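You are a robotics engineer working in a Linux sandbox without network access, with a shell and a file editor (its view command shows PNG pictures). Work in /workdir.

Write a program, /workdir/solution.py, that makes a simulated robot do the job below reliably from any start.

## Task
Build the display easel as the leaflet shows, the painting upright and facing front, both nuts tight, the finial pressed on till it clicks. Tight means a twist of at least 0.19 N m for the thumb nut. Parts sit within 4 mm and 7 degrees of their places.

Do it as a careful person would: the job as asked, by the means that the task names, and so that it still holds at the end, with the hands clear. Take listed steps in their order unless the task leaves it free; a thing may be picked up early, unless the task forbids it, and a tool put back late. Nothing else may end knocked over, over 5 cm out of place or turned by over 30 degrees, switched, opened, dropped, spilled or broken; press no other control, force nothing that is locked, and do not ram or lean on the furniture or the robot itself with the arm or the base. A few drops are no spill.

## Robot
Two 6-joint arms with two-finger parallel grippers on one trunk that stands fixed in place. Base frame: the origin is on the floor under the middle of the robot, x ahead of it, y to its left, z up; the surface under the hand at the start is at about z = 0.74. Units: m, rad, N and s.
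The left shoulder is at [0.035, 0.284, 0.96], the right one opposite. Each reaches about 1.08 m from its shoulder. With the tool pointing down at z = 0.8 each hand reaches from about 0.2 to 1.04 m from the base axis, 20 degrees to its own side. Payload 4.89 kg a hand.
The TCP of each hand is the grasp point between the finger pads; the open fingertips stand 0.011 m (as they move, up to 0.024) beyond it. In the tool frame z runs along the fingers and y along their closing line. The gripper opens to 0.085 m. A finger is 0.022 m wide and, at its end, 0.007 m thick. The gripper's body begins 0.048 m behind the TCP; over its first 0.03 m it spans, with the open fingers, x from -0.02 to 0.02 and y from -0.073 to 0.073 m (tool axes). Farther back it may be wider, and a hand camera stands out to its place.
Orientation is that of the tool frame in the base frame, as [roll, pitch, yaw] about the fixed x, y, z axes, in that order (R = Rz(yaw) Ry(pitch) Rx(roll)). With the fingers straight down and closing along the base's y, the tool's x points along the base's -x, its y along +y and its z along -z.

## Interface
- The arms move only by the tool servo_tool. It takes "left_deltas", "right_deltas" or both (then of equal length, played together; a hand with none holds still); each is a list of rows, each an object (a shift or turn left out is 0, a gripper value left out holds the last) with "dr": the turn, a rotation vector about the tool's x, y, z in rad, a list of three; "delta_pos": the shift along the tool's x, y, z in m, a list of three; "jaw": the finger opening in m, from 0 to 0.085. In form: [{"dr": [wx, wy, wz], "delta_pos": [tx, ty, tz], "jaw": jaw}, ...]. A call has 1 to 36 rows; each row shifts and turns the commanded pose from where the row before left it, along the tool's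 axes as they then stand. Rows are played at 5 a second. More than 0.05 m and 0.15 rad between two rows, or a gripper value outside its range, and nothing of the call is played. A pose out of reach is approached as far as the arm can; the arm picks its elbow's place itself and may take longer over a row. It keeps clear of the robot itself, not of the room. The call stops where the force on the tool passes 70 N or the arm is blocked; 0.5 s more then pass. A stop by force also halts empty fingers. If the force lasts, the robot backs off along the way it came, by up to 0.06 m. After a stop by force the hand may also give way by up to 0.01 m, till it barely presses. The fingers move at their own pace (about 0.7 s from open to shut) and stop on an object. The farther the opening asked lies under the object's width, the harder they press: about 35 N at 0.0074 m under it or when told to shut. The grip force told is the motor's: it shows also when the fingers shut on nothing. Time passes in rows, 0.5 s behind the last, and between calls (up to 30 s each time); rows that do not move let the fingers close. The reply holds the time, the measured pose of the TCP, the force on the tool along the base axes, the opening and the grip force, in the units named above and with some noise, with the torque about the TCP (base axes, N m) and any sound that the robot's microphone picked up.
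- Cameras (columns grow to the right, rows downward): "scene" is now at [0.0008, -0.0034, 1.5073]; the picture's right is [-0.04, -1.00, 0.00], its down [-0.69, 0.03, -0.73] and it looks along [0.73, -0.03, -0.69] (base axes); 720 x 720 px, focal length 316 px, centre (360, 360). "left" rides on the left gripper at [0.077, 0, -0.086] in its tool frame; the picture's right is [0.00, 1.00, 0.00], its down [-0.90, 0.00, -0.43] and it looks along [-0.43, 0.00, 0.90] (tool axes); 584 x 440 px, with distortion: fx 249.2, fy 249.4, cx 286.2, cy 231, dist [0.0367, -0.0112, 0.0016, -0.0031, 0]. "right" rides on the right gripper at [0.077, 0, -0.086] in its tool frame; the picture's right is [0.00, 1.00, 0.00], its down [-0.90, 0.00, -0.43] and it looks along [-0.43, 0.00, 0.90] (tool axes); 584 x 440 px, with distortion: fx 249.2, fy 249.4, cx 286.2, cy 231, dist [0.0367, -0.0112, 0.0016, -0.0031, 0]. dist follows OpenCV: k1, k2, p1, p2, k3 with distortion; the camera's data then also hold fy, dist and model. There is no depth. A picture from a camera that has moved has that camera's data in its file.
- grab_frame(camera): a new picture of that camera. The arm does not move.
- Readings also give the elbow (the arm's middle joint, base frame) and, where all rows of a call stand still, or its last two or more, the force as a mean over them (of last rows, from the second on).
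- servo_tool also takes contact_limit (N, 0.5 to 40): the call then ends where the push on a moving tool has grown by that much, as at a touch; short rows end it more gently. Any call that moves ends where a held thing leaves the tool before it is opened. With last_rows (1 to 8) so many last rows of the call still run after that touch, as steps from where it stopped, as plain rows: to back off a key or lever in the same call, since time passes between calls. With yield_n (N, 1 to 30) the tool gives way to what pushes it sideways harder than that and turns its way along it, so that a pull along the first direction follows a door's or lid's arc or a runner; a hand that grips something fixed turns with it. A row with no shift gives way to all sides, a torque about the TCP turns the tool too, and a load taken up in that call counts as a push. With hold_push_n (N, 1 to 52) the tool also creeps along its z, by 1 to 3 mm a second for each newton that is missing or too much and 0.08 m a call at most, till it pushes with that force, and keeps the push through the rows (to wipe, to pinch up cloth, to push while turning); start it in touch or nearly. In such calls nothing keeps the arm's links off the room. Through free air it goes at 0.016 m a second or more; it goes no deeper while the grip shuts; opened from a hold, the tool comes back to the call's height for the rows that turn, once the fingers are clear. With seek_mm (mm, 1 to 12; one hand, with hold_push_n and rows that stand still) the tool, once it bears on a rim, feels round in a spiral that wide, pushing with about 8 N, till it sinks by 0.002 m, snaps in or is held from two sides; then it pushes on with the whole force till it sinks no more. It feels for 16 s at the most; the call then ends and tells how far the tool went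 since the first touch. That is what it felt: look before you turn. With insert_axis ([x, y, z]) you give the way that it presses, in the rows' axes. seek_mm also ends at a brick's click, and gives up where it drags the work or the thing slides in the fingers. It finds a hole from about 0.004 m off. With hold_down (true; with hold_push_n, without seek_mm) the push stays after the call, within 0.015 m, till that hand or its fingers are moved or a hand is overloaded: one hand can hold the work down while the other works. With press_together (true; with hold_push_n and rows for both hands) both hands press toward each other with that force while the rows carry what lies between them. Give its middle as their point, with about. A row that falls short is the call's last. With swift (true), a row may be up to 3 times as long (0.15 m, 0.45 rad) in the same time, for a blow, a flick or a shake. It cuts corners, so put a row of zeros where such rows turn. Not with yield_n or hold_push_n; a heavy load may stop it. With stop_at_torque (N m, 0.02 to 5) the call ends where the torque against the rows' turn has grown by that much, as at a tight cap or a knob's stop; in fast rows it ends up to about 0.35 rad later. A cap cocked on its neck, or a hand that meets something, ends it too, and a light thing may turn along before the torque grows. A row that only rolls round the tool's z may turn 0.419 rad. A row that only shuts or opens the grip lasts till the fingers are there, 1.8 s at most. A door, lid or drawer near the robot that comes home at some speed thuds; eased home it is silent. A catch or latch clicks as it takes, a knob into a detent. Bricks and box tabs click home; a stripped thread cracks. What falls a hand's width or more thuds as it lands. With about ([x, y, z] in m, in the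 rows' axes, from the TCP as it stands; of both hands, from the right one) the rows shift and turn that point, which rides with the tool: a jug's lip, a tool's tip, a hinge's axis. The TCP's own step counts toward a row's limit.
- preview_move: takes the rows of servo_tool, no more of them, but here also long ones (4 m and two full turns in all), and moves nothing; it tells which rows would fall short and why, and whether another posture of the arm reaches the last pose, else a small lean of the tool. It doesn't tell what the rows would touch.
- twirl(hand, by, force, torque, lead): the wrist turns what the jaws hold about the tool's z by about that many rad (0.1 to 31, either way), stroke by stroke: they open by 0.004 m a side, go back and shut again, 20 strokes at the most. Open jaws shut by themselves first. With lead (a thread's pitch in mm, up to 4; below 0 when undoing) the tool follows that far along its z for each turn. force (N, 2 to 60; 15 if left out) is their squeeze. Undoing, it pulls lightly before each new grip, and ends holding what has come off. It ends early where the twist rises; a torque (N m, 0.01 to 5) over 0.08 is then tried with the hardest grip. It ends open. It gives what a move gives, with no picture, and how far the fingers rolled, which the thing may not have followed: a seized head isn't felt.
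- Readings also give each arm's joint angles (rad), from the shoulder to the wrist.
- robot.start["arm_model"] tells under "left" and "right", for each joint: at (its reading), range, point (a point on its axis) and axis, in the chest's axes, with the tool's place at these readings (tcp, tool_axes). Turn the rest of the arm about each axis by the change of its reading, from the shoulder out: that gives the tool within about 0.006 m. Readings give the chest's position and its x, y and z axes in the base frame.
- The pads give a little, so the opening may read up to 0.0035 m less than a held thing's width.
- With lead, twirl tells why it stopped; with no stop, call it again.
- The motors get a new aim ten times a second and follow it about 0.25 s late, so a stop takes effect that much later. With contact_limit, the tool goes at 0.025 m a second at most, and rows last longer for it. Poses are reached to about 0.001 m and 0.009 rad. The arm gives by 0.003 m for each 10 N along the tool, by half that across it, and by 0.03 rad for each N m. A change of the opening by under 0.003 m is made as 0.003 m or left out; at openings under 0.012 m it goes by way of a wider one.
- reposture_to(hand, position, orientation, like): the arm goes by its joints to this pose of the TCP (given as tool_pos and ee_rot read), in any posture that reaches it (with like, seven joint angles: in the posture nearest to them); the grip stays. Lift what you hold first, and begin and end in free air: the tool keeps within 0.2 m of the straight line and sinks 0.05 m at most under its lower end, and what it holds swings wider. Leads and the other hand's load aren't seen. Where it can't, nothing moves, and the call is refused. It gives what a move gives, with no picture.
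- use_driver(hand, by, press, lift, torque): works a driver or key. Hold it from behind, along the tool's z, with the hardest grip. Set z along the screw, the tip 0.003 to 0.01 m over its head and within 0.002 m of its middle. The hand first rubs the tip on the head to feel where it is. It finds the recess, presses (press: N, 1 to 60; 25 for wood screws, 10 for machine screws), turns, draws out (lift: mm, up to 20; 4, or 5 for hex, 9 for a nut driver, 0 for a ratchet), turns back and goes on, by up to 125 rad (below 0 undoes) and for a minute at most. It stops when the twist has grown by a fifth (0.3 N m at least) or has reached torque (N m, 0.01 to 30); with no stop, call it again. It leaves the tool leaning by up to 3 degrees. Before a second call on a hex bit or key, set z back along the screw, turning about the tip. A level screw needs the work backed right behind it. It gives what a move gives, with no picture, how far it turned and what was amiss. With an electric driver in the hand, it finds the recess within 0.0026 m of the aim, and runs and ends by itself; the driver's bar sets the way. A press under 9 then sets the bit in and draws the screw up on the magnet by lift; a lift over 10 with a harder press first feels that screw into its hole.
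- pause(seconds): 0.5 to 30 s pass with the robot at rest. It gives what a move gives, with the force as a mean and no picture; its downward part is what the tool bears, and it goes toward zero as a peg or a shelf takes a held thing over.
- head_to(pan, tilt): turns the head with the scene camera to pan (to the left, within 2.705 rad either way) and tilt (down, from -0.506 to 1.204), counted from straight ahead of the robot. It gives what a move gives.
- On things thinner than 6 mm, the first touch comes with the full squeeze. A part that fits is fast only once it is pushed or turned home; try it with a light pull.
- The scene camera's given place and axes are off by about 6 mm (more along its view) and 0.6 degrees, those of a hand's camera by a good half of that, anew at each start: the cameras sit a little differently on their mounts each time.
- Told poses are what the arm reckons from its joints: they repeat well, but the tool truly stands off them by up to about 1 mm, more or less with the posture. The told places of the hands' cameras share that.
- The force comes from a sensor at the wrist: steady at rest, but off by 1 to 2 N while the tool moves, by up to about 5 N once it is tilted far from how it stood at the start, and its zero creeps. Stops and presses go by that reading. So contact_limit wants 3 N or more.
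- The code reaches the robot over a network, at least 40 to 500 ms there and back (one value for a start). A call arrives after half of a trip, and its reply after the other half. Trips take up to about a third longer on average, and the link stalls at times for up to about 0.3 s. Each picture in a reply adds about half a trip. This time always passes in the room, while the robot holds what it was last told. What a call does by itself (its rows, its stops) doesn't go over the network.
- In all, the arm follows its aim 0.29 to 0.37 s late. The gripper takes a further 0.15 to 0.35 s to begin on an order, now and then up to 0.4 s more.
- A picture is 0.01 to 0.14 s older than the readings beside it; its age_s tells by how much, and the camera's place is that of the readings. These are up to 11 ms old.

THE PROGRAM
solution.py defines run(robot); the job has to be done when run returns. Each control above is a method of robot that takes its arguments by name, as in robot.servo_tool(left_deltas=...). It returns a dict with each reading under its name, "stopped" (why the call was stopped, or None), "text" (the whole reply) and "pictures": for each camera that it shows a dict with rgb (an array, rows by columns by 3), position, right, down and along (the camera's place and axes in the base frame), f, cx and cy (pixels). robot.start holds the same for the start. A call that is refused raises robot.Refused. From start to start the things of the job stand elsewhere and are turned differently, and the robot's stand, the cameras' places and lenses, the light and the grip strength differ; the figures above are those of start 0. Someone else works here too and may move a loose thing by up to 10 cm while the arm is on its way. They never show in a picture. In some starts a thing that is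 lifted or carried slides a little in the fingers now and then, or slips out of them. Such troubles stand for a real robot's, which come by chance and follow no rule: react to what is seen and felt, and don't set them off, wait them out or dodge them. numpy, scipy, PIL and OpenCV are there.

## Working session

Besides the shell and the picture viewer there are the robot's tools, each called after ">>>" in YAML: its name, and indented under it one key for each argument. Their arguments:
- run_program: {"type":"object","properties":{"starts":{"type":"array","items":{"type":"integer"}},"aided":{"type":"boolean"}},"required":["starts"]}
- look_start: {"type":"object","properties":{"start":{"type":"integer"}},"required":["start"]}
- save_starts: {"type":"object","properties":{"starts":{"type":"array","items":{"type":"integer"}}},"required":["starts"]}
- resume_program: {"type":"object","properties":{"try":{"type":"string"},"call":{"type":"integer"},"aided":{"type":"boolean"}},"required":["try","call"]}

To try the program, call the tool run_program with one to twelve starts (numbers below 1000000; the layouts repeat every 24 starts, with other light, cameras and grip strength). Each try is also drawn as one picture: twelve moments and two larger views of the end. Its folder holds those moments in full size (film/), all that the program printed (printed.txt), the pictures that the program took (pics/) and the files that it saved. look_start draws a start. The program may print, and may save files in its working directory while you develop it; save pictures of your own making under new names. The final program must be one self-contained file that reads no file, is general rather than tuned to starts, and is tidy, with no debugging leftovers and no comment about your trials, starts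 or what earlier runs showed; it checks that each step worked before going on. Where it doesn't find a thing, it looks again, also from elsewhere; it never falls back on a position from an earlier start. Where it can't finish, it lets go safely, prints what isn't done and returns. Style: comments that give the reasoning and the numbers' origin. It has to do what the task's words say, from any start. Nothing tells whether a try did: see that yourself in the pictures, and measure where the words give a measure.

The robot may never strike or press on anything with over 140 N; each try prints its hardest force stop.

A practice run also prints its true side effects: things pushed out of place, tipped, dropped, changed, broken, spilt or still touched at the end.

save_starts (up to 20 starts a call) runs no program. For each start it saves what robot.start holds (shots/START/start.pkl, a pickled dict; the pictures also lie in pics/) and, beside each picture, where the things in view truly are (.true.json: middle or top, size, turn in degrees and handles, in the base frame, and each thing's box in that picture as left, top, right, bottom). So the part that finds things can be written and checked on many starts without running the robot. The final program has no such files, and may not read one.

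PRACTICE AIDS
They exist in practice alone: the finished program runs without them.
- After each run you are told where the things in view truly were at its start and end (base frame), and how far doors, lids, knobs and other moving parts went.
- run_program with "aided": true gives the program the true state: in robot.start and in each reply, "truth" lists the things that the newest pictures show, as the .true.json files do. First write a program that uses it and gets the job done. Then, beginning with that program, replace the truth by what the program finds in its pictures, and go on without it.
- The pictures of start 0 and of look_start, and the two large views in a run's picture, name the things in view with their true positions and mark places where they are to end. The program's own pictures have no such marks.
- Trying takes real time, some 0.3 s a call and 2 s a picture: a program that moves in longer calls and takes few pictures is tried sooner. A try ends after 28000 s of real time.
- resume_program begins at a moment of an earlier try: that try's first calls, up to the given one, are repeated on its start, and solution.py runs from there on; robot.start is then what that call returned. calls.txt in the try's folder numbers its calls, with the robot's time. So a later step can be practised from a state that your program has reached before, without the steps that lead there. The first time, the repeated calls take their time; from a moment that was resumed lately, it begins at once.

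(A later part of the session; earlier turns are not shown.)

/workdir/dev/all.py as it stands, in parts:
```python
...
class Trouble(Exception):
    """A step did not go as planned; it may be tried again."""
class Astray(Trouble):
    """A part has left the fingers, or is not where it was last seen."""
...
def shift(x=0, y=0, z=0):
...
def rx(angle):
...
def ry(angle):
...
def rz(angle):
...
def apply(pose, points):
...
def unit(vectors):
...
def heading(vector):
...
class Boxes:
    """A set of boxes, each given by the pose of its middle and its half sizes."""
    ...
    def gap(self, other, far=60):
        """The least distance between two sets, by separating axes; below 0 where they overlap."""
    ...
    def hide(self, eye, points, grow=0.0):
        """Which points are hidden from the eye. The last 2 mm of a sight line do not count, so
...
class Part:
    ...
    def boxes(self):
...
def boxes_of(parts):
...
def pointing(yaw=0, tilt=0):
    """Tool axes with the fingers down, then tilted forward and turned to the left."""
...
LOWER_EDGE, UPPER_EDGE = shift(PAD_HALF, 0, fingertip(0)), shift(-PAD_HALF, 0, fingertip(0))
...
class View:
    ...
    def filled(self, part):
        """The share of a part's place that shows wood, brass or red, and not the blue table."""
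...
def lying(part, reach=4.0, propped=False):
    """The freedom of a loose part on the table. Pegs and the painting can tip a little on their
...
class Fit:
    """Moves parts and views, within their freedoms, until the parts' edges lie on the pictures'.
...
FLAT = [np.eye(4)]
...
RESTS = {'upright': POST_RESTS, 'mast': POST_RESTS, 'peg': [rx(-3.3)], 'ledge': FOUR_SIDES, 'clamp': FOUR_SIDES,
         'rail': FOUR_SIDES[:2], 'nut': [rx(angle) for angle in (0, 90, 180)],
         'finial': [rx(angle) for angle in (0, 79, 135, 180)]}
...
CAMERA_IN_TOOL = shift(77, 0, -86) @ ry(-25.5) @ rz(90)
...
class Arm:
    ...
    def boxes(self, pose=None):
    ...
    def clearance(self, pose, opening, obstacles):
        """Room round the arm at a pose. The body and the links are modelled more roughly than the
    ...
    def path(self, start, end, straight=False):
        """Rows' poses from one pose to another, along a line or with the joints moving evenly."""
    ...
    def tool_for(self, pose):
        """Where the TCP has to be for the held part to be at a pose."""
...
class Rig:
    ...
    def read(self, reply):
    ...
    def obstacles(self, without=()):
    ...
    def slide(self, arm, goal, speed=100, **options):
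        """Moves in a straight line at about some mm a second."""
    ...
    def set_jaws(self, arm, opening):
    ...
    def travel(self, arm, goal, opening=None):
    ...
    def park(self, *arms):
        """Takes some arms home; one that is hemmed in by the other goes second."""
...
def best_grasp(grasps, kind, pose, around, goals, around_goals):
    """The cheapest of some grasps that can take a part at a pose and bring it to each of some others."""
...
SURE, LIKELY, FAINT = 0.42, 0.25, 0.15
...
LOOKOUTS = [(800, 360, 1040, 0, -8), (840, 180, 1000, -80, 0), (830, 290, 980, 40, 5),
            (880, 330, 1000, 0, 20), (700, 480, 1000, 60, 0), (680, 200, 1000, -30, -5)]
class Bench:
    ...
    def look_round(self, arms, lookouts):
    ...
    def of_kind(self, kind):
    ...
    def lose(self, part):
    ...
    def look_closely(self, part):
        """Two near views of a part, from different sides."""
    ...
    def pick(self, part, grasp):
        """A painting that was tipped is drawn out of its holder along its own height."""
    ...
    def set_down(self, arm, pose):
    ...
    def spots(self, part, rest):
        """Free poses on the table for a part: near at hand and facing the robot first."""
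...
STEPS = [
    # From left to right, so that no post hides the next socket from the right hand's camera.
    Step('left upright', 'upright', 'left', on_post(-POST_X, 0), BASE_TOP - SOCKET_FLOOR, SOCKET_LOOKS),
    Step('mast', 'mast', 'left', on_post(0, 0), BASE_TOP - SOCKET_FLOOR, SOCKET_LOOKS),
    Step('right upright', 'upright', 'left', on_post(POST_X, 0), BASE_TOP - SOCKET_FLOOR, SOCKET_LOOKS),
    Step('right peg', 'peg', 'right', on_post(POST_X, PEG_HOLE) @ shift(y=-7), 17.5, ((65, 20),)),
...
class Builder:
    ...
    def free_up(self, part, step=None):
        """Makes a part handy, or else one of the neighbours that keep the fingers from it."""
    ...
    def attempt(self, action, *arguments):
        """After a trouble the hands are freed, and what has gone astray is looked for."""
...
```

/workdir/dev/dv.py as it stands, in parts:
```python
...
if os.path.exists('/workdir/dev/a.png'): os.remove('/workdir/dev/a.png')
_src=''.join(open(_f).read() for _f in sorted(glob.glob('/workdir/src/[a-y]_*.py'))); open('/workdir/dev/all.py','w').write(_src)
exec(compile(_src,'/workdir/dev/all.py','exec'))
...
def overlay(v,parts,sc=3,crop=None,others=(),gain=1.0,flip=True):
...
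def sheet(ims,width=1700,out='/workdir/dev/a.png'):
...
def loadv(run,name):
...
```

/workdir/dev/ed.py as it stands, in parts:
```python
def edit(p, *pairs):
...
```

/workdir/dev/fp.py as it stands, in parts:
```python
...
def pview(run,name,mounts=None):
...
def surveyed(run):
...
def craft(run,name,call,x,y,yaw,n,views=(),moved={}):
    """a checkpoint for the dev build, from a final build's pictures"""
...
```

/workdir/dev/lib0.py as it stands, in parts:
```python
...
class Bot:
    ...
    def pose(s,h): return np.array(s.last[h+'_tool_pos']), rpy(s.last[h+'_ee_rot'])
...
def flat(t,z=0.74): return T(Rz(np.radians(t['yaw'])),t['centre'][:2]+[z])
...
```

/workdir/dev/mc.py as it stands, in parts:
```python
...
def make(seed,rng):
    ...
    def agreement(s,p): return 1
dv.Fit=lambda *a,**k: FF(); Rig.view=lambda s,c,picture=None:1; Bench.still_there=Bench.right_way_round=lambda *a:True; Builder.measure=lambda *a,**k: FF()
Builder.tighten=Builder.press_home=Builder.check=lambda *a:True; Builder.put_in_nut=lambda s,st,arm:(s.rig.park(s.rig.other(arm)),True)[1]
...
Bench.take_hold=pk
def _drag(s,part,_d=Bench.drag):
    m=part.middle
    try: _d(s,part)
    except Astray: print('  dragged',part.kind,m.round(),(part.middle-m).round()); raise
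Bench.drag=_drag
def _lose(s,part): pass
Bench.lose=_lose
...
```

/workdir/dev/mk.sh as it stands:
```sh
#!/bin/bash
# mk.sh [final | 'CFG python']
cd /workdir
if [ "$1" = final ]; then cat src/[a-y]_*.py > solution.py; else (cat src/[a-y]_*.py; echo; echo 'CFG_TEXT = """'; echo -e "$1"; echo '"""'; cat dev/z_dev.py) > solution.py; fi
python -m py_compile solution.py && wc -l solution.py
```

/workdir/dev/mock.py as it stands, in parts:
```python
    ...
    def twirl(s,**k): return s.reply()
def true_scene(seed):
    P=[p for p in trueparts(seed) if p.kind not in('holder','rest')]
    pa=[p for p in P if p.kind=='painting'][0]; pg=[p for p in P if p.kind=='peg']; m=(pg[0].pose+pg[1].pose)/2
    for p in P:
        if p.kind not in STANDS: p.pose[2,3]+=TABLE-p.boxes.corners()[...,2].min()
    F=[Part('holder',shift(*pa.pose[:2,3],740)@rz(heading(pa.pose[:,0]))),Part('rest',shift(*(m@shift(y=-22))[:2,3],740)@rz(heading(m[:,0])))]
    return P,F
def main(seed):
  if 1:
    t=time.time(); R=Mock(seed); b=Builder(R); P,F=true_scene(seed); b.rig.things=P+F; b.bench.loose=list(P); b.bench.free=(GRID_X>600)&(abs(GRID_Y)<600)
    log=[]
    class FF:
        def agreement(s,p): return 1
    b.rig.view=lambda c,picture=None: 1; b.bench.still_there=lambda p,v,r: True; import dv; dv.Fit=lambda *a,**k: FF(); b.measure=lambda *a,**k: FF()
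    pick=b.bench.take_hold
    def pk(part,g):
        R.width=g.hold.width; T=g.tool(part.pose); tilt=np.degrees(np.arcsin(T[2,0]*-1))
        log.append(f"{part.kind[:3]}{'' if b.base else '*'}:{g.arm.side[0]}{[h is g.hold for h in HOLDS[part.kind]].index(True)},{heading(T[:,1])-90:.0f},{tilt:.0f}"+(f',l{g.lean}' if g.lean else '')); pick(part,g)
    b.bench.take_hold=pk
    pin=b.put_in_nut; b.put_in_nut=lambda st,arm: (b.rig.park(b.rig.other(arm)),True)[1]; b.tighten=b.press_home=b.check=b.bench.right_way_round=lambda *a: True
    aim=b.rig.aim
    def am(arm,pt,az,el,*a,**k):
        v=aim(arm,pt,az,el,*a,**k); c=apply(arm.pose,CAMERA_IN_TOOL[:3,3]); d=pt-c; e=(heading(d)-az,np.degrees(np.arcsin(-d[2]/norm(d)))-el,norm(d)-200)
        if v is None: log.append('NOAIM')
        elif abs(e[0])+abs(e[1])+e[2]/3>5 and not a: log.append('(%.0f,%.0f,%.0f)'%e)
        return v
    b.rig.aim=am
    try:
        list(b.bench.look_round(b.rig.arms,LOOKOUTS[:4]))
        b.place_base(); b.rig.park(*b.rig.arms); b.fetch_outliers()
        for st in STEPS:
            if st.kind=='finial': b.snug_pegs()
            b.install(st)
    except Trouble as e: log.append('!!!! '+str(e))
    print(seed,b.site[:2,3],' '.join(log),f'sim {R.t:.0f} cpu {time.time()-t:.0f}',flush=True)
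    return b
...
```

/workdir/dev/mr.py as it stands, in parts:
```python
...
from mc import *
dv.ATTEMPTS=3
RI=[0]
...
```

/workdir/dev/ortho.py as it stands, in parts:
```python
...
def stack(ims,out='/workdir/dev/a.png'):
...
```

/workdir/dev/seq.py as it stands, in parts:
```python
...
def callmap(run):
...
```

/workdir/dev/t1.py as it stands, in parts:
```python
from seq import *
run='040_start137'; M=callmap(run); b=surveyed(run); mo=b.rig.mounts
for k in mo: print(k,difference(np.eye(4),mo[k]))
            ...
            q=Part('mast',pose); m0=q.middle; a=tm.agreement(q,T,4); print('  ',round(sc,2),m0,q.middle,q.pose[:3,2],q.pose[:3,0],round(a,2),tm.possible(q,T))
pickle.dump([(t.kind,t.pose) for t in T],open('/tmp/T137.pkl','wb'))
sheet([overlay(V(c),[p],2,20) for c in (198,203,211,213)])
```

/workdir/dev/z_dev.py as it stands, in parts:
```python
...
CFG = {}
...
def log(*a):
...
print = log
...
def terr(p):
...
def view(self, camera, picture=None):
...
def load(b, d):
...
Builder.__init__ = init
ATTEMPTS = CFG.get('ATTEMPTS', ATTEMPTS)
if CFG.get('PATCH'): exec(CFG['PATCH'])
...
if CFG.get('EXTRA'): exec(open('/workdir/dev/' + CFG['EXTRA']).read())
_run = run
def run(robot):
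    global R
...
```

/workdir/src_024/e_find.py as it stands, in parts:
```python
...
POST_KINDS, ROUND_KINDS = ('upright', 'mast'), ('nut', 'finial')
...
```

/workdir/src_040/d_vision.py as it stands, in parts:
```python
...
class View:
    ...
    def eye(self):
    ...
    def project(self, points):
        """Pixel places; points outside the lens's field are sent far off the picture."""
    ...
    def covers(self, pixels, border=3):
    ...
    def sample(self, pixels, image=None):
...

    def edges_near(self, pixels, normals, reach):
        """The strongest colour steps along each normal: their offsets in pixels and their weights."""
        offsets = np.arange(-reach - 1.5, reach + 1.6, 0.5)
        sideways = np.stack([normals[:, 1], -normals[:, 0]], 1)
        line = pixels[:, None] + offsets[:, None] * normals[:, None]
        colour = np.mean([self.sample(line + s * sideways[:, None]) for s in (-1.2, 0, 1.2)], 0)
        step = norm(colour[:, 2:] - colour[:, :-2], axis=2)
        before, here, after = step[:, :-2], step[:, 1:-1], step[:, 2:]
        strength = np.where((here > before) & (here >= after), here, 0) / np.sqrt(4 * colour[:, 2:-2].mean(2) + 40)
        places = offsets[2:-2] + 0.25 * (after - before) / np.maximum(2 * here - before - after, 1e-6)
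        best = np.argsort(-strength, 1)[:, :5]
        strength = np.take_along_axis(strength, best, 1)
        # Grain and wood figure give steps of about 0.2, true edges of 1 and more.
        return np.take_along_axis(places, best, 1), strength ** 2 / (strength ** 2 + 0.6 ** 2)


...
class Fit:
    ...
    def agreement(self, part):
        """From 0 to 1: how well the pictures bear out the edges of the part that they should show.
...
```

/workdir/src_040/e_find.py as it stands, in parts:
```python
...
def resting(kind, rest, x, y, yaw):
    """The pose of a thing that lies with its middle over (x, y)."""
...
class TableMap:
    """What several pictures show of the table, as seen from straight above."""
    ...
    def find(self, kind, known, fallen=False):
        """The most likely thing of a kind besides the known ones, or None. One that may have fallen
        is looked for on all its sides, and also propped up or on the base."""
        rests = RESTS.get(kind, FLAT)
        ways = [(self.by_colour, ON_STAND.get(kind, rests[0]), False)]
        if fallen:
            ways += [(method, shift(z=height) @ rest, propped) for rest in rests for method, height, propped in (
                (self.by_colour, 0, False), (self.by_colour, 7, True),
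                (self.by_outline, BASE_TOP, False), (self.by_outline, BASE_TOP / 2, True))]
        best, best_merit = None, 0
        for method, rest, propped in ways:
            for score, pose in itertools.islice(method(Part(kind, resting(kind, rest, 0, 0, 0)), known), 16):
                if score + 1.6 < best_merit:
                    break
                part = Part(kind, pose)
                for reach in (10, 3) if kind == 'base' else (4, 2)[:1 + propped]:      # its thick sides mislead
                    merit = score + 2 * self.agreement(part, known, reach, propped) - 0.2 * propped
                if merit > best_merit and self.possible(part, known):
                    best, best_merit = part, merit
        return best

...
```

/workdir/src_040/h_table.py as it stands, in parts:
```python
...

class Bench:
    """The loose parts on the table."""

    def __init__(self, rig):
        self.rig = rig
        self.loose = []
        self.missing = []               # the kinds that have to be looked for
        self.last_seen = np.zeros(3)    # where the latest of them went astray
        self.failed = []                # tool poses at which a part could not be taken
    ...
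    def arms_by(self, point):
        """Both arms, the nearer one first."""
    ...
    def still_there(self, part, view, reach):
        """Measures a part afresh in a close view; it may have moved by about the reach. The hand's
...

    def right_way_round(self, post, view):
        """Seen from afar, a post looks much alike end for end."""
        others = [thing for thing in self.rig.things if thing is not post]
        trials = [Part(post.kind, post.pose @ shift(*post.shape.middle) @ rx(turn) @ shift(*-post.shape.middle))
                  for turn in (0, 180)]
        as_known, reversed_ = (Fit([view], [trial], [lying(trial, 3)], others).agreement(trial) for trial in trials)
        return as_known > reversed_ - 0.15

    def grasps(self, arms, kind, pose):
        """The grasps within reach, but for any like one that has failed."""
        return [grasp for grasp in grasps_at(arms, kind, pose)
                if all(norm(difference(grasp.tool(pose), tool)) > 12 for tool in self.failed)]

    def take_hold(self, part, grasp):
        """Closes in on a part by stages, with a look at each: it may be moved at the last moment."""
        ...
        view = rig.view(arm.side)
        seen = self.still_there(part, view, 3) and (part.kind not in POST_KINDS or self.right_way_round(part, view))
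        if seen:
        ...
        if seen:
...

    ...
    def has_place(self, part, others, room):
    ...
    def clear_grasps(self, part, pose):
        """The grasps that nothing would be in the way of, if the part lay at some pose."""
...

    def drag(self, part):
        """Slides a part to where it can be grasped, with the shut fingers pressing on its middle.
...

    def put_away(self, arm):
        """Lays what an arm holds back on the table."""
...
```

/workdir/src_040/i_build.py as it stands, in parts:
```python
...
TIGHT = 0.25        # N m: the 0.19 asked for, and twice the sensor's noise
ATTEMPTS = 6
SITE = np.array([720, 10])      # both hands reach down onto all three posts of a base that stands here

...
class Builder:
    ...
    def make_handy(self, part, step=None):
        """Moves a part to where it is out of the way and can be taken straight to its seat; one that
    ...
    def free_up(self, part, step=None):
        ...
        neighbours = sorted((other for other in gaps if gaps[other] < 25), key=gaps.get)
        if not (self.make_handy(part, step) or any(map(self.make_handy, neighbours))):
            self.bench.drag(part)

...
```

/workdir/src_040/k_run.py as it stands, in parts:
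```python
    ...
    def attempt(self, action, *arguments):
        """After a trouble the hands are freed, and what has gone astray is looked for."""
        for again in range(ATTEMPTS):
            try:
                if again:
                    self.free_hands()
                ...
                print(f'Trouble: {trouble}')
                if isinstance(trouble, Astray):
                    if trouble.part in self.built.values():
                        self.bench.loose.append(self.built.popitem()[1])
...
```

```bash
cd /workdir/dev; export OMP_NUM_THREADS=1 OPENBLAS_NUM_THREADS=1; cat > e1.py <<'E'
from ed import edit
S='/workdir/src/'
edit(S+'d_vision.py',("    def edges_near(self",'''    def tip_shown(self, post):
        """From -1 to 1: whether a post's pin or stud stands out from what is on both sides of it.
        Its edges tell too little, and a post is otherwise much alike end for end."""
        (root, radius), (end, _) = post.shape.solids[-1].profile
        points = apply(post.pose, np.linspace((0, 0, root + 2), (0, 0, end - 1), 5))
        aside = (radius + 3.5) * unit(np.cross(post.pose[:3, 2], points - self.eye))
        points = np.stack([points - aside, points, points + aside])
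        pixels = self.project(points)
        wood = Boxes(post.boxes.poses[:-1], post.boxes.halves[:-1])
        masked = (wood + self.robot_boxes).hide(self.eye, (points + 40 * unit(points - self.eye)).reshape(-1, 3), 0.5)
        seen = (self.covers(pixels) & ~masked.reshape(3, -1)).all(0)
        left, middle, right = np.log(self.sample(pixels) + 10)
        # The bare table gives up to 0.15, a tip 0.4 and more; beyond 300 mm it begins to blur.
        contrast = np.minimum(norm(middle - left, axis=1), norm(middle - right, axis=1))
        return (seen * np.clip((contrast - 0.25) / 0.15, -1, 1)).mean() * min(1, 300 / norm(points[1, 0] - self.eye)) ** 3

    def edges_near(self'''))
edit(S+'e_find.py',('''                if merit > best_merit and self.possible''','''                if kind in POST_KINDS:
                    merit += 0.4 * (np.clip(sum(view.tip_shown(part) for view in self.views), -1, 1) - 1)
                if merit > best_merit and self.possible'''))
edit(S+'h_table.py',(('    def right_way_round','    def grasps(self'),''),
('''        seen = self.still_there(part, view, 3) and (part.kind not in POST_KINDS or self.right_way_round(part, view))''',
 '''        seen = self.still_there(part, view, 3) and (part.kind not in POST_KINDS or view.tip_shown(part) > -0.5)'''),
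(('    def drag(self','    def put_away'),'''    def stroke(self, part, start, way, pressing):
        """Lowers the shut fingers' edge toward a point and draws it along a way, if a hand has room
        to. They either press on the part, or come down beside it and push it with their tips ahead.
        Where that has left the part has then to be looked at."""
        rig, around = self.rig, self.rig.obstacles([part])
        for tilt, yaw, arm in itertools.product((30, 45, 60, 15, 0), (0, -30, 30, -60, 60, -90, 90),
                                                self.arms_by(part.middle)):
            tool = shift(*start) @ pointing(yaw, tilt) @ inv(LOWER_EDGE)
            if not (pressing or tool[:3, 2] @ unit(way) > -0.1 and arm.clearance(tool, 0, part.boxes) > 4):
                continue
            if all(arm.clearance(shift(*share * way + (0, 0, 4 * pressing)) @ tool, 0, around) > 2
                   for share in np.linspace(0, 1, 9)):
                rig.travel(arm, shift(z=45) @ tool, 0)
                rig.slide(arm, tool, 15, contact_limit=8)
                rig.slide(arm, shift(*way - (0, 0, pressing)) @ arm.pose, 25, contact_limit=25)
                rig.slide(arm, shift(z=45) @ arm.pose)
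                raise Astray(part)

    def tip_over(self, part):
        """Pushes a flat part that stands on its edge over, onto its underside, if it has room to fall."""
        others = boxes_of(thing for thing in self.rig.things if thing is not part)
        for side in (-1, 1)[:1 + (part.kind == 'rail')]:       # which is alike on both faces
            way = side * unit(part.pose[:3, 2] * (1, 1, 0))
            corners = part.boxes.corners().reshape(-1, 3)
            height, thickness = np.ptp(corners[:, 2]), np.ptp(corners @ way)
            fallen = resting(part.kind, np.eye(4), *(part.middle + way * (height + thickness) / 2)[:2],
                             heading(part.pose[:, 0]))
            if self.has_place(Part(part.kind, fallen), others, 0):
                start = part.middle + (0, 0, height / 2 - 9) - way * (thickness / 2 + 20)
                self.stroke(part, start, way * (20 + height / 2), pressing=False)

    def drag(self, part):
        """Slides a part to where it can be grasped, with the shut fingers pressing on its middle.
        These reach farther than a grasp does, and need no room beside the part."""
        others = boxes_of(thing for thing in self.rig.things if thing is not part)
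        room = min(part.boxes.gap(others), 5) - 2
        for distance, angle in itertools.product((60, 110, 160), sorted(range(0, 360, 30), key=lambda a: abs(a - 180))):
            way = distance * rz(angle)[:3, 0]
            stops = [Part(part.kind, shift(*share * way) @ part.pose) for share in np.linspace(0, 1, 9)[1:]]
            if all(self.has_place(stop, others, room) for stop in stops) and (
                    stops[-1].boxes.gap(others) > 45 if on_edge(part) else any(self.clear_grasps(part, stops[-1].pose))):
                self.stroke(part, part.middle, way, pressing=True)
        raise Trouble(f'no way to move the {part.kind}')

'''),
('''class Bench:''','''def on_edge(part):
    return part.kind in ('ledge', 'clamp', 'rail') and abs(part.pose[2, 2]) < 0.3 and abs(part.pose[2, 0]) < 0.3


class Bench:'''))
edit(S+'i_build.py',
('''        if not (self.make_handy(part, step) or any(map(self.make_handy, neighbours))):
            self.bench.drag(part)''','''        if self.make_handy(part, step):
            return
        if on_edge(part):
            self.bench.tip_over(part)
        if not any(map(self.make_handy, neighbours)):
            self.bench.drag(part)'''),
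('ATTEMPTS = 6\n','PATIENCE = 12       # troubles borne in one step; all but a part gone astray count twice\n'))
edit(S+'k_run.py',('''        for again in range(ATTEMPTS):
            try:
                if again:''','''        troubles = 0
        while troubles < PATIENCE:
            try:
                if troubles:'''),
('''                if isinstance(trouble, Astray):
''','''                troubles += 1 if isinstance(trouble, Astray) else 2
                if isinstance(trouble, Astray):
'''))
edit('/workdir/dev/z_dev.py',("ATTEMPTS = CFG.get('ATTEMPTS', ATTEMPTS)","PATIENCE = CFG.get('PATIENCE', PATIENCE)"))
edit('/workdir/dev/mock.py',("=b.bench.right_way_round",""),("b.rig.view=lambda c,picture=None: 1;","b.rig.view=lambda c,picture=None: MV();"),("def true_scene","class MV:\n    def tip_shown(s,p): return 1\ndef true_scene"))
edit('/workdir/dev/mc.py',("=Bench.right_way_round",""),("picture=None:1;","picture=None:MV();"),
(("def _drag(","def _lose"),'''def _stroke(s,part,start,way,pressing,_d=Bench.stroke):
    m=part.middle
    try: _d(s,part,start,way,pressing)
    except Astray:
        if pressing: part.pose=shift(*way)@part.pose
        else:
            c=part.boxes.corners().reshape(-1,3); w=unit(way); h,t=np.ptp(c[:,2]),np.ptp(c@w)
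            part.pose=resting(part.kind,np.eye(4),*(m+w*(h+t)/2)[:2],heading(part.pose[:,0]))
        print('  dragged' if pressing else '  tipped',part.kind,m.round(),(part.middle-m).round(),end=' '); raise
Bench.stroke=_stroke
'''))
edit('/workdir/dev/mr.py',("dv.ATTEMPTS=3","dv.PATIENCE=4"))
E
python e1.py; cat > t3.py <<'E'
from seq import *
run='040_start137'; M=callmap(run); b=surveyed(run); mo=b.rig.mounts
V=lambda c: pview(run,M[c],mo)
T=[Part(*t) for t in pickle.load(open('/tmp/T137.pkl','rb'))]
views=[V(c) for c in (203,205,207,209)]
tall=[t for t in T if t.middle[2]>780]
for extra in ((),(211,213)):
    tm=TableMap(views+[V(c) for c in extra],tall)
    p=tm.find('mast',T,fallen=True); print(p.middle,p.pose[:3,2],p.pose[:3,0],tm.agreement(p,T),[round(v.tip_shown(p),2) for v in tm.views])
r=Part('mast',p.pose@shift(z=229)@rx(180))
print(V(198).tip_shown(p),V(240).tip_shown(r),V(198).tip_shown(r))
E
time python t3.py; cat sv.py
```

```text
[664.49 402.14 750.  ] [ 0. -1.  0.] [-0. -0. -1.] 0.42677555219896135 [np.float64(0.36), np.float64(0.53), np.float64(0.63), np.float64(0.01)]
[664.6  402.38 750.  ] [ 0.01 -1.    0.  ] [-0. -0. -1.] 0.31790165883971133 [np.float64(0.36), np.float64(0.53), np.float64(0.63), np.float64(0.01), np.float32(0.0), np.float32(0.6)]
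0.6 -0.12444621 0.0
from dv import *
from mock import Mock
import warnings; warnings.filterwarnings("ignore")
runs=[os.path.basename(r) for r in sorted(glob.glob('/workdir/runs/02[46]_*'))] if len(sys.argv)<4 else sys.argv[3:]
for run in runs[int(sys.argv[1])::int(sys.argv[2])]:
    seed=int(run.split('start')[1])%24
    end=pickle.load(open(f'/workdir/runs/{run}/s_survey.pkl','rb'))['call']
    V=[loadv(run,os.path.basename(f)[:-4]) for f in sorted(glob.glob(f'/workdir/runs/{run}/v*.pkl')) if int(os.path.basename(f)[1:4])<=end][:11 if '026' in run else 9]
    b=Builder(Mock(seed)); t=time.time()
    b.rig.view=lambda c,p=None: [v for v in V[:3] if v.camera==c][0]
    b.bench.look_round=lambda *a: V[3:]
    b.bench.survey(); T=trueparts(seed); out=[]; tm=TableMap(b.bench.first_views)
    for p in b.bench.loose:
        e=min((p.middle-q.middle for q in T if q.kind==p.kind),key=norm)
        a=tm.agreement(Part(p.kind,p.pose),[x for x in b.rig.things if x is not p])
        if norm(e)>2.5 or a<0.52: out.append(f'{p.kind}{e.round().astype(int).tolist()}a{a:.2f}')
    b.bench.map_table() if not b.bench.missing else 0
    print(run,len(V),'missing',b.bench.missing,'leaflet',any(p.kind=='leaflet' for p in b.rig.things),out,f'{time.time()-t:.0f}s',flush=True)
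real	0m59.575s
user	0m58.661s
sys	0m0.411s
```

```bash
cd /workdir/dev; export OMP_NUM_THREADS=1 OPENBLAS_NUM_THREADS=1; cat > t4.py <<'E'
from seq import *
import re
def rev(p): return Part(p.kind,p.pose@shift(z=p.shape.solids[-1].profile[0,0])@rx(180))
out=[]
for run in sorted(glob.glob('/workdir/runs/02[3456]_*')+glob.glob('/workdir/runs/030_*')):
    if not os.path.exists(run+'/log.txt'): continue
    L=open(run+'/log.txt').read(); run=os.path.basename(run); fs=sorted(os.path.basename(f)[:-4] for f in glob.glob(f'/workdir/runs/{run}/v*.pkl'))
    for m in re.finditer(r'\[(\d+)\] pick (upright|mast) (\w+) (\d+)',L):
        n=int(m[1]); c=[f for f in fs if n<int(f[1:-1])<n+5]
        if not c: continue
        v=loadv(run,c[0]); T=v.things; P=v.pose@inv(CAMERA_IN_TOOL)
        p=min((t for t in T if t.kind==m[2]),key=lambda t:norm(t.middle-P[:3,3])); O=[t for t in T if t is not p]
        a=Fit([v],[p],[lying(p,3)],O).agreement(p)
        if a<FAINT or v.filled(p)<0.9: continue
        out.append((round(float(v.tip_shown(p)),2),round(float(v.tip_shown(rev(p))),2),run,c[0],m[2],m[4]))
out.sort(); print(len(out)); print(*out[:14],sep='\n'); print(np.percentile([o[0] for o in out],[10,25,50,75]),np.percentile([o[1] for o in out],[0,10,25,50,75,100]))
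E
time python t4.py
```

```text
144
(-0.15, -0.8, '025_start15', 'v113l', 'upright', '10')
(0.0, -0.8, '025_start15', 'v093l', 'upright', '0')
(0.0, 0.0, '023_start3', 'v062l', 'mast', '0')
(0.0, 0.0, '024_start12', 'v124l', 'upright', '0')
(0.0, 0.0, '026_start45', 'v187l', 'mast', '0')
(0.0, 0.0, '026_start45', 'v207l', 'mast', '0')
(0.0, 0.0, '030_start46', 'v134l', 'mast', '0')
(0.0, 0.0, '030_start50', 'v136l', 'mast', '0')
(0.0, 0.0, '030_start51', 'v064l', 'mast', '0')
(0.0, 0.0, '030_start69', 'v096l', 'mast', '0')
(0.2, 0.0, '023_start0', 'v136l', 'mast', '0')
(0.2, 0.0, '023_start3', 'v174l', 'mast', '0')
(0.2, 0.0, '023_start5', 'v093l', 'mast', '0')
(0.2, 0.0, '024_start0', 'v079l', 'mast', '0')
[0.2  0.4  0.78 0.8 ] [-0.8  0.   0.   0.   0.   0. ]
real	0m5.266s
user	0m5.043s
sys	0m0.097s
```

```bash
cd /workdir/dev; export OMP_NUM_THREADS=1 OPENBLAS_NUM_THREADS=1; time timeout 500 python mr.py ledge,clamp,rail 1 3 12
```

```text
  rest 1 ok 3 ledge 17
  rest 2   dragged ledge [ 894. -221.  770.] [  0. 160.   0.] Trouble: the ledge is not where it should be
  tipped ledge [894. -61. 770.] [ 39.  12. -18.] Trouble: the ledge is not where it should be
ok 3 ledge 5
  rest 3 ok 3 ledge 22
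  rest 1 ok 3 clamp 32
  rest 2 ok 3 clamp 2
  rest 3 ok 3 clamp 5
  rest 1   tipped rail [ 762. -217.  755.] [ -2. -21.  -9.] Trouble: the rail is not where it should be
ok 3 rail 1
  rest 1 ok 12 ledge 17
  rest 2   dragged ledge [ 756. -313.  770.] [   0. -110.    0.] Trouble: the ledge is not where it should be
  tipped ledge [ 756. -423.  770.] [ 16.  37. -18.] Trouble: the ledge is not where it should be
ok 12 ledge 2
  rest 3 ok 12 ledge 19
  rest 1 ok 12 clamp 38
  rest 2 ok 12 clamp 2
  rest 3 ok 12 clamp 19
  rest 1   tipped rail [ 826. -175.  755.] [-13.  16.  -9.] Trouble: the rail is not where it should be
ok 12 rail 1
real	3m53.666s
user	3m52.509s
sys	0m0.044s
```

```bash
cd /workdir/dev; export OMP_NUM_THREADS=1 OPENBLAS_NUM_THREADS=1; cat > e1.py <<'E'
from ed import edit
S='/workdir/src/'
edit(S+'h_table.py',("view.tip_shown(part) > -0.5","view.tip_shown(part) > -0.3"),
(('    def stroke(self','    def put_away'),'''    def stroke(self, part, start, way, yaws):
        """Lowers the shut fingers' edge toward a point until it touches, and draws it along a way,
        if a hand has room to. Where that has left the part has then to be looked at."""
        rig, around = self.rig, self.rig.obstacles([part])
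        for tilt, yaw, arm in itertools.product((30, 45, 60, 15, 0), yaws, self.arms_by(part.middle)):
            tool = shift(*start) @ pointing(yaw, tilt) @ inv(LOWER_EDGE)
            if all(arm.clearance(shift(*share * way + (0, 0, 4)) @ tool, 0, around) > 2
                   for share in np.linspace(0, 1, 9)):
                rig.travel(arm, shift(z=45) @ tool, 0)
                rig.slide(arm, tool, 15, contact_limit=8)
                rig.slide(arm, shift(*way) @ arm.pose, 25, contact_limit=25)
                rig.slide(arm, shift(z=45) @ arm.pose)
                raise Astray(part)

    def tip_over(self, part):
        """Pushes a part that stands on its edge over onto its underside, if it has room to fall. A
        finger's back meets it 11 mm below its top, and rises with it so as not to hold it down."""
        others = boxes_of(thing for thing in self.rig.things if thing is not part)
        corners = part.boxes.corners().reshape(-1, 3)
        for side in (-1, 1)[:1 + (part.kind == 'rail')]:       # which is alike on both faces
            way = side * unit(part.pose[:3, 2] * (1, 1, 0))
            height, thickness = np.ptp(corners[:, 2]), np.ptp(corners @ way)
            x, y, _ = part.middle + way * (height + thickness) / 2
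            if self.has_place(Part(part.kind, resting(part.kind, FLAT[0], x, y, heading(part.pose[:, 0]))), others, 0):
                start = part.middle + (0, 0, height / 2 - 14) - way * (thickness / 2 + 20)
                self.stroke(part, start, (way + (0, 0, 0.3)) * (16 + height / 2), heading(way) + np.array((-90, 90)))

    def drag(self, part):
        """Slides a part to where it can be grasped or tipped over, with the shut fingers pressing on
        its middle. These reach farther than a grasp does, and need no room beside the part."""
        others = boxes_of(thing for thing in self.rig.things if thing is not part)
        room = min(part.boxes.gap(others), 5) - 2
        for distance, angle in itertools.product((60, 110, 160), sorted(range(0, 360, 30), key=lambda a: abs(a - 180))):
            way = distance * rz(angle)[:3, 0]
            stops = [Part(part.kind, shift(*share * way) @ part.pose) for share in np.linspace(0, 1, 9)[1:]]
            if not all(self.has_place(stop, others, room) for stop in stops):
                continue
            if stops[-1].boxes.gap(others) > 45 if on_edge(part) else any(self.clear_grasps(part, stops[-1].pose)):
                self.stroke(part, part.middle, way - (0, 0, 1), (0, -30, 30, -60, 60))
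        raise Trouble(f'no way to move the {part.kind}')

'''))
edit('/workdir/dev/mc.py',("way,pressing,_d","way,yaws,_d"),("    try: _d(s,part,start,way,pressing)","    pressing=way[2]<0; way0=way; way=way*(1,1,0)\n    try: _d(s,part,start,way0,yaws)"))
E
python e1.py; time timeout 200 python mr.py rail 6 3 20; cat > t5.py <<'E'
from seq import *
run='040_start140'; M=callmap(run); b=surveyed(run)
for t in b.rig.things: print(t.kind,t.middle,heading(t.pose[:,0]).round())
print(M[401],M[402],M[389],M[391],M[373])
E
python t5.py
```

```text
  rest 1   tipped rail [ 783. -285.  755.] [21.  1. -9.] Trouble: the rail is not where it should be
ok 3 rail 1
  rest 1   tipped rail [ 822. -153.  755.] [-17.  13.  -9.] Trouble: the rail is not where it should be
ok 3 rail 1
  rest 1   tipped rail [ 712. -216.  755.] [  9. -19.  -9.] Trouble: the rail is not where it should be
ok 3 rail 1
  rest 1   tipped rail [ 855. -342.  755.] [-17. -12.  -9.] Trouble: the rail is not where it should be
ok 3 rail 1
  rest 1   tipped rail [ 853. -151.  755.] [ 15. -15.  -9.] Trouble: the rail is not where it should be
ok 3 rail 1
  rest 1   tipped rail [ 750. -349.  755.] [20.  5. -9.] Trouble: the rail is not where it should be
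ok 3 rail 1
  rest 1   tipped rail [ 849. -399.  755.] [ -9. -19.  -9.] Trouble: the rail is not where it should be
ok 20 rail 1
  rest 1   tipped rail [ 804. -249.  755.] [-12.  17.  -9.] Trouble: the rail is not where it should be
ok 20 rail 1
  rest 1   tipped rail [ 869. -210.  755.] [-21.   1.  -9.] Trouble: the rail is not where it should be
ok 20 rail 1
  rest 1   tipped rail [ 841. -284.  755.] [-9. 19. -9.] Trouble: the rail is not where it should be
ok 20 rail 1
  rest 1   tipped rail [ 780. -318.  755.] [  4. -21.  -9.] Trouble: the rail is not where it should be
ok 20 rail 1
  rest 1   tipped rail [ 919. -162.  755.] [11. 18. -9.] Trouble: the rail is not where it should be
ok 20 rail 1
base [810.19  58.12 756.  ] -3.0
ledge [ 774.39 -173.52  751.  ] -98.0
rail [ 856.06 -270.79  746.  ] 91.0
upright [805.79 186.26 747.  ] -80.0
upright [870.87 257.47 747.  ] -94.0
mast [950.27 314.13 747.  ] -87.0
leaflet [1190.     64.    871.85] -90.0
clamp [1000.17 -203.75  752.  ] -4.0
painting [1093.65 -259.69  797.14] -92.0
peg [ 966.29 -370.08  751.2 ] -55.0
peg [ 938.74 -330.37  751.32] -55.0
finial [894.2  401.24 754.  ] 0.0
nut [708.01 419.95 747.  ] -0.0
nut [1048.85  371.32  747.  ] 0.0
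holder [1092.88 -260.96  751.75] -92.0
rest [ 948.88 -352.42  745.5 ] -55.0
444_left 445_right 432_left 434_left 415_left
real	1m7.595s
user	1m7.343s
sys	0m0.096s
```

```bash
cd /workdir/dev; export OMP_NUM_THREADS=1 OPENBLAS_NUM_THREADS=1; cat > t5.py <<'E'
from seq import *
run='040_start140'; M=callmap(run); b=surveyed(run); mo=b.rig.mounts
V=lambda c: pview(run,M[c],mo)
v=V(402); best=[]
for x in range(700,790,10):
  for y in range(-70,91,10):
    P=shift(x,y,740)@rz(-90); g=[g for g in [0]]
    tool=v.pose@inv(mo['right'])@inv(CAMERA_IN_TOOL)@shift(z=40)
    best.append((norm(apply(P@STEPS[7].seat,(0,-26,16))[:2]-tool[:2,3]),x,y))
_,x,y=min(best); print(min(best))
b=craft(run,'clamp',416,x,y,-90,8,views=[(M[401],M[402]),(M[401],M[402],M[419])]); print(b.base.middle)
sheet([overlay(V(c),b.rig.things,1.4) for c in (402,419,387)])
E
python t5.py; cd ..; dev/mk.sh "RESUME=('040_start140','clamp')\nSTOP='rail'\nECHO=1"
```

```text
(np.float64(4.092531385699896), 740, 10)
left upright [-0.01  0.2  -0.21  0.82  0.05  0.31]
mast [ 0.16  0.31  0.61  1.18 -0.27  0.65]
right upright [ 0.03  0.08 -0.11  0.72 -0.15 -0.63]
right peg [-0.23 -1.4  -0.15  4.78 -0.02 -1.04]
left peg [ 0.71 -1.59 -0.84  4.38 -0.01 -0.19]
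ledge [ 0.12 -0.34  0.16  4.68 -0.21 -0.1 ]
painting [ 0.58  0.56 -0.87  2.61 -0.62 -0.6 ]
clamp [-0.51 -4.37  0.04 -3.55 -0.49 -0.29]
[741.08   8.6  756.1 ]
2270 solution.py
```

View /workdir/dev/a.png

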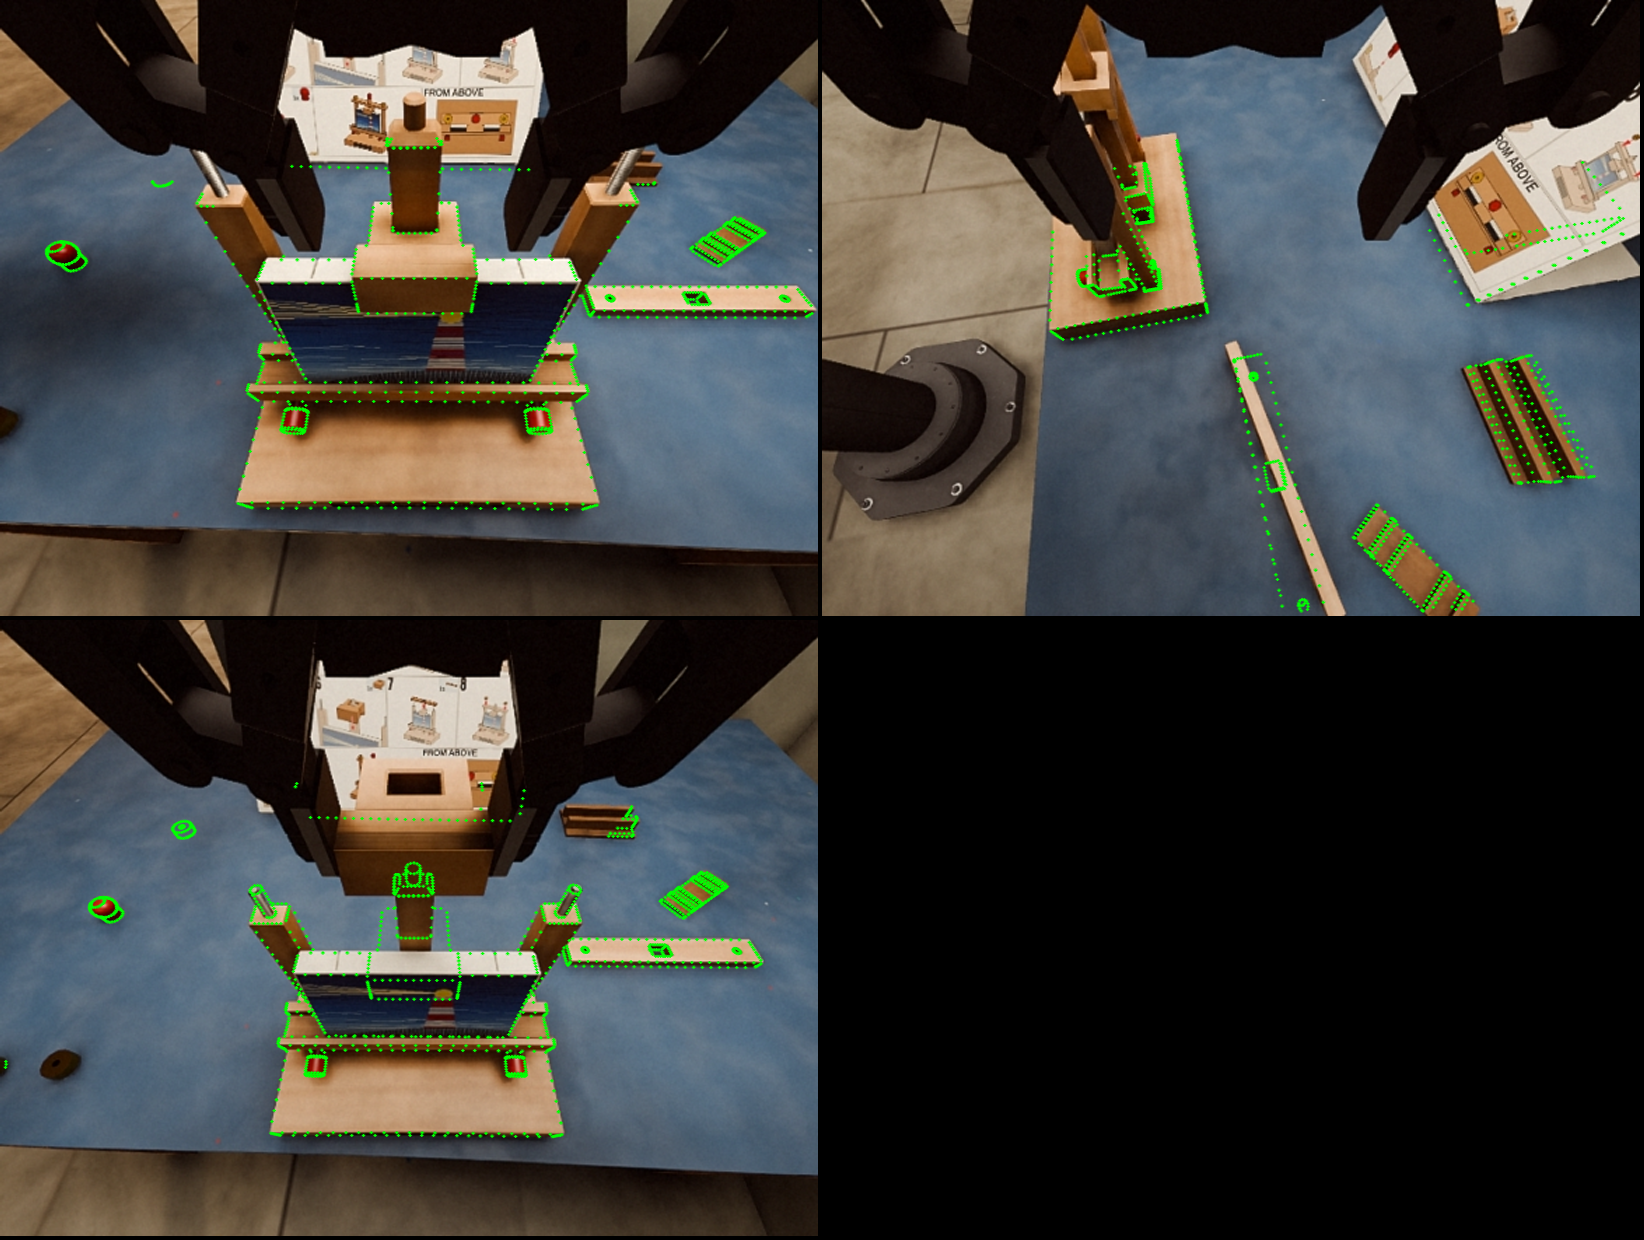

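```bash
cd /workdir/dev; export OMP_NUM_THREADS=1 OPENBLAS_NUM_THREADS=1; cat > x_edge.py <<'E'
def stand_rail(self):
    b=self.bench; rig=self.rig; rail,=b.of_kind('rail'); L,Rr=rig.left,rig.right
    ar=rig.obstacles([rail]); done=False
    for yaw in (0,180):
      for roll in (90,-90):
        air=shift(720,-20,930)@rz(yaw)@rx(roll)
        g=best_grasp([g for g in b.grasps([Rr],'rail',rail.pose)],'rail',rail.pose,ar,[air],ar)
        if g and (air@inv(g.in_hand))[1,2]>0.5 and not done: done=(g,air)
    g,air=done; b.pick(rail,g); rig.travel(Rr,Rr.tool_for(air))
    side=-np.sign(apply(air,g.hold.point)[0]-720)
    tool=shift(720+side*55,-20+6*air[1,2],930+12)@pointing(0,0)
    L.opening=30; rig.travel(L,shift(0,120,60)@tool,30); rig.slide(L,shift(z=60)@tool); rig.slide(L,tool,40); rig.set_jaws(L,0)
    Rr.part=None; rig.set_jaws(Rr,50); L.part=rail; L.in_hand=inv(L.pose)@rail.pose; L.grasp=g; log('left holds',L.opening)
    rig.slide(Rr,Rr.pose@shift(z=-60)); rig.park(Rr)
    rest=RESTS['rail'][1]
    for pose in b.spots(rail,rest):
        for al in (np.eye(4),rx(180)@shift(z=-12),rz(180),ry(180)@shift(z=-12)):
            t=L.tool_for(pose@al)
            if t[2,2]<-0.9 and L.clearance(t,50,ar)>2 and pose[0,3]>700:
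                b.set_down(L,pose@al); rig.park(L); log('rail stands at',rail.middle); b.lose(rail); return
def test_rail(self):
    rail,=self.bench.of_kind('rail'); log('rail',rail.middle,rail.pose[:3,2],terr(rail))
    if on_edge(rail): self.free_up(rail)
def lay_painting(self):
    b=self.bench; rig=self.rig; p,=b.of_kind('painting'); ar=rig.obstacles([p]); up=CFG['UP'](R)
    for x,y in sorted(itertools.product(range(700,900,25),range(-500,-100,25)),key=lambda q:abs(q[0]-760)+abs(q[1]+330)):
      for yaw in (-70,-110,110,70,-30,30,150,-150):
        foot=shift(x,y,742)@rz(yaw)@shift(y=8*up)@rx(-22*up)@shift(y=-8*up)@np.eye(4); flat=Part('painting',shift(x,y,748)@rz(yaw)@shift(y=8*up)@rx(-90*up))
        if b.has_place(flat,boxes_of(t for t in rig.things if t is not p),12):
            g=best_grasp(b.grasps([rig.right],'painting',p.pose),'painting',p.pose,ar,[foot],ar)
            if g:
                b.pick(p,g); rig.travel(g.arm,shift(z=20)@g.arm.tool_for(foot)); rig.slide(g.arm,g.arm.tool_for(foot),30); g.arm.part=None; rig.set_jaws(g.arm,40)
                rig.slide(g.arm,g.arm.pose@shift(z=-50)); p.pose=flat.pose; rig.park(g.arm); log('painting laid',flat.middle,yaw,up); return
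def see_painting(self):
    b=self.bench; p,=b.of_kind('painting'); list(b.look_round([self.rig.right],LOOKOUTS[:3])); self.rig.view('scene'); b.look_closely(p)
    log([t for t in R.truth if 'paint' in t['name']])
def build(self):
    for a in (self.bench.survey,self.bench.map_table): self.attempt(a)
    for f in (stand_rail,test_rail,lay_painting,see_painting):
        if f is test_rail and CFG['UP'](R)<0 or f is stand_rail and CFG['UP'](R)<0: continue
        a=functools.partial(f,self); a.__name__=f.__name__; self.attempt(a)
    raise Stop
Builder.build=build
E
cat > t6.py <<'E'
from mc import *
import functools
CFG={'UP':lambda R:UP}; log=print; terr=lambda p:''; R=None
class Stop(BaseException): pass
exec(open('x_edge.py').read())
for seed,UP in((3,1),(12,-1),(20,1),(5,-1)):
    b=make(seed,np.random.default_rng(0)); b.rig.park(*b.rig.arms)
    try:
        if UP>0: b.rig.robot.width=12; stand_rail(b)
        lay_painting(b)
    except Exception as e: print(seed,'ERR',repr(e))
E
time python t6.py; python -c "
import pickle
for s in (3,12,20,5): print(s,pickle.load(open(f'/workdir/shots/{s}/start.pkl','rb'))['left_tool_pos'])"
```

```text
left holds 30.0
rail stands at [715. -25. 755.]
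painting laid [ 805.11 -445.06  748.  ] -110 1
painting laid [ 754.33 -249.21  748.  ] 150 -1
left holds 30.0
rail stands at [715. 275. 755.]
painting laid [ 720.67 -375.79  748.  ] 150 1
painting laid [ 854.33 -274.21  748.  ] 150 -1
3 [0.5352, 0.1658, 1.043]
12 [0.6242, 0.2695, 1.0703]
20 [0.6244, 0.3942, 1.0405]
5 [0.6458, 0.2491, 1.0934]
real	0m6.272s
user	0m6.240s
sys	0m0.020s
```

```bash
cd /workdir; dev/mk.sh "EXTRA='x_edge.py'\nECHO=1\nUP=lambda R: 1 if R.start['left_tool_pos'][0]<0.6 else -1"; sed -i "s#^if CFG.get('EXTRA').*#$(printf '%s' 'if True:')#" solution.py; python - <<'E'
s=open('/workdir/solution.py').read()
s=s.replace('if True:\n_run = run',open('/workdir/dev/x_edge.py').read()+'\n_run = run'); open('/workdir/solution.py','w').write(s); compile(s,'s','exec')
E
grep -c stand_rail solution.py
```

```text
2270 solution.py
3
```

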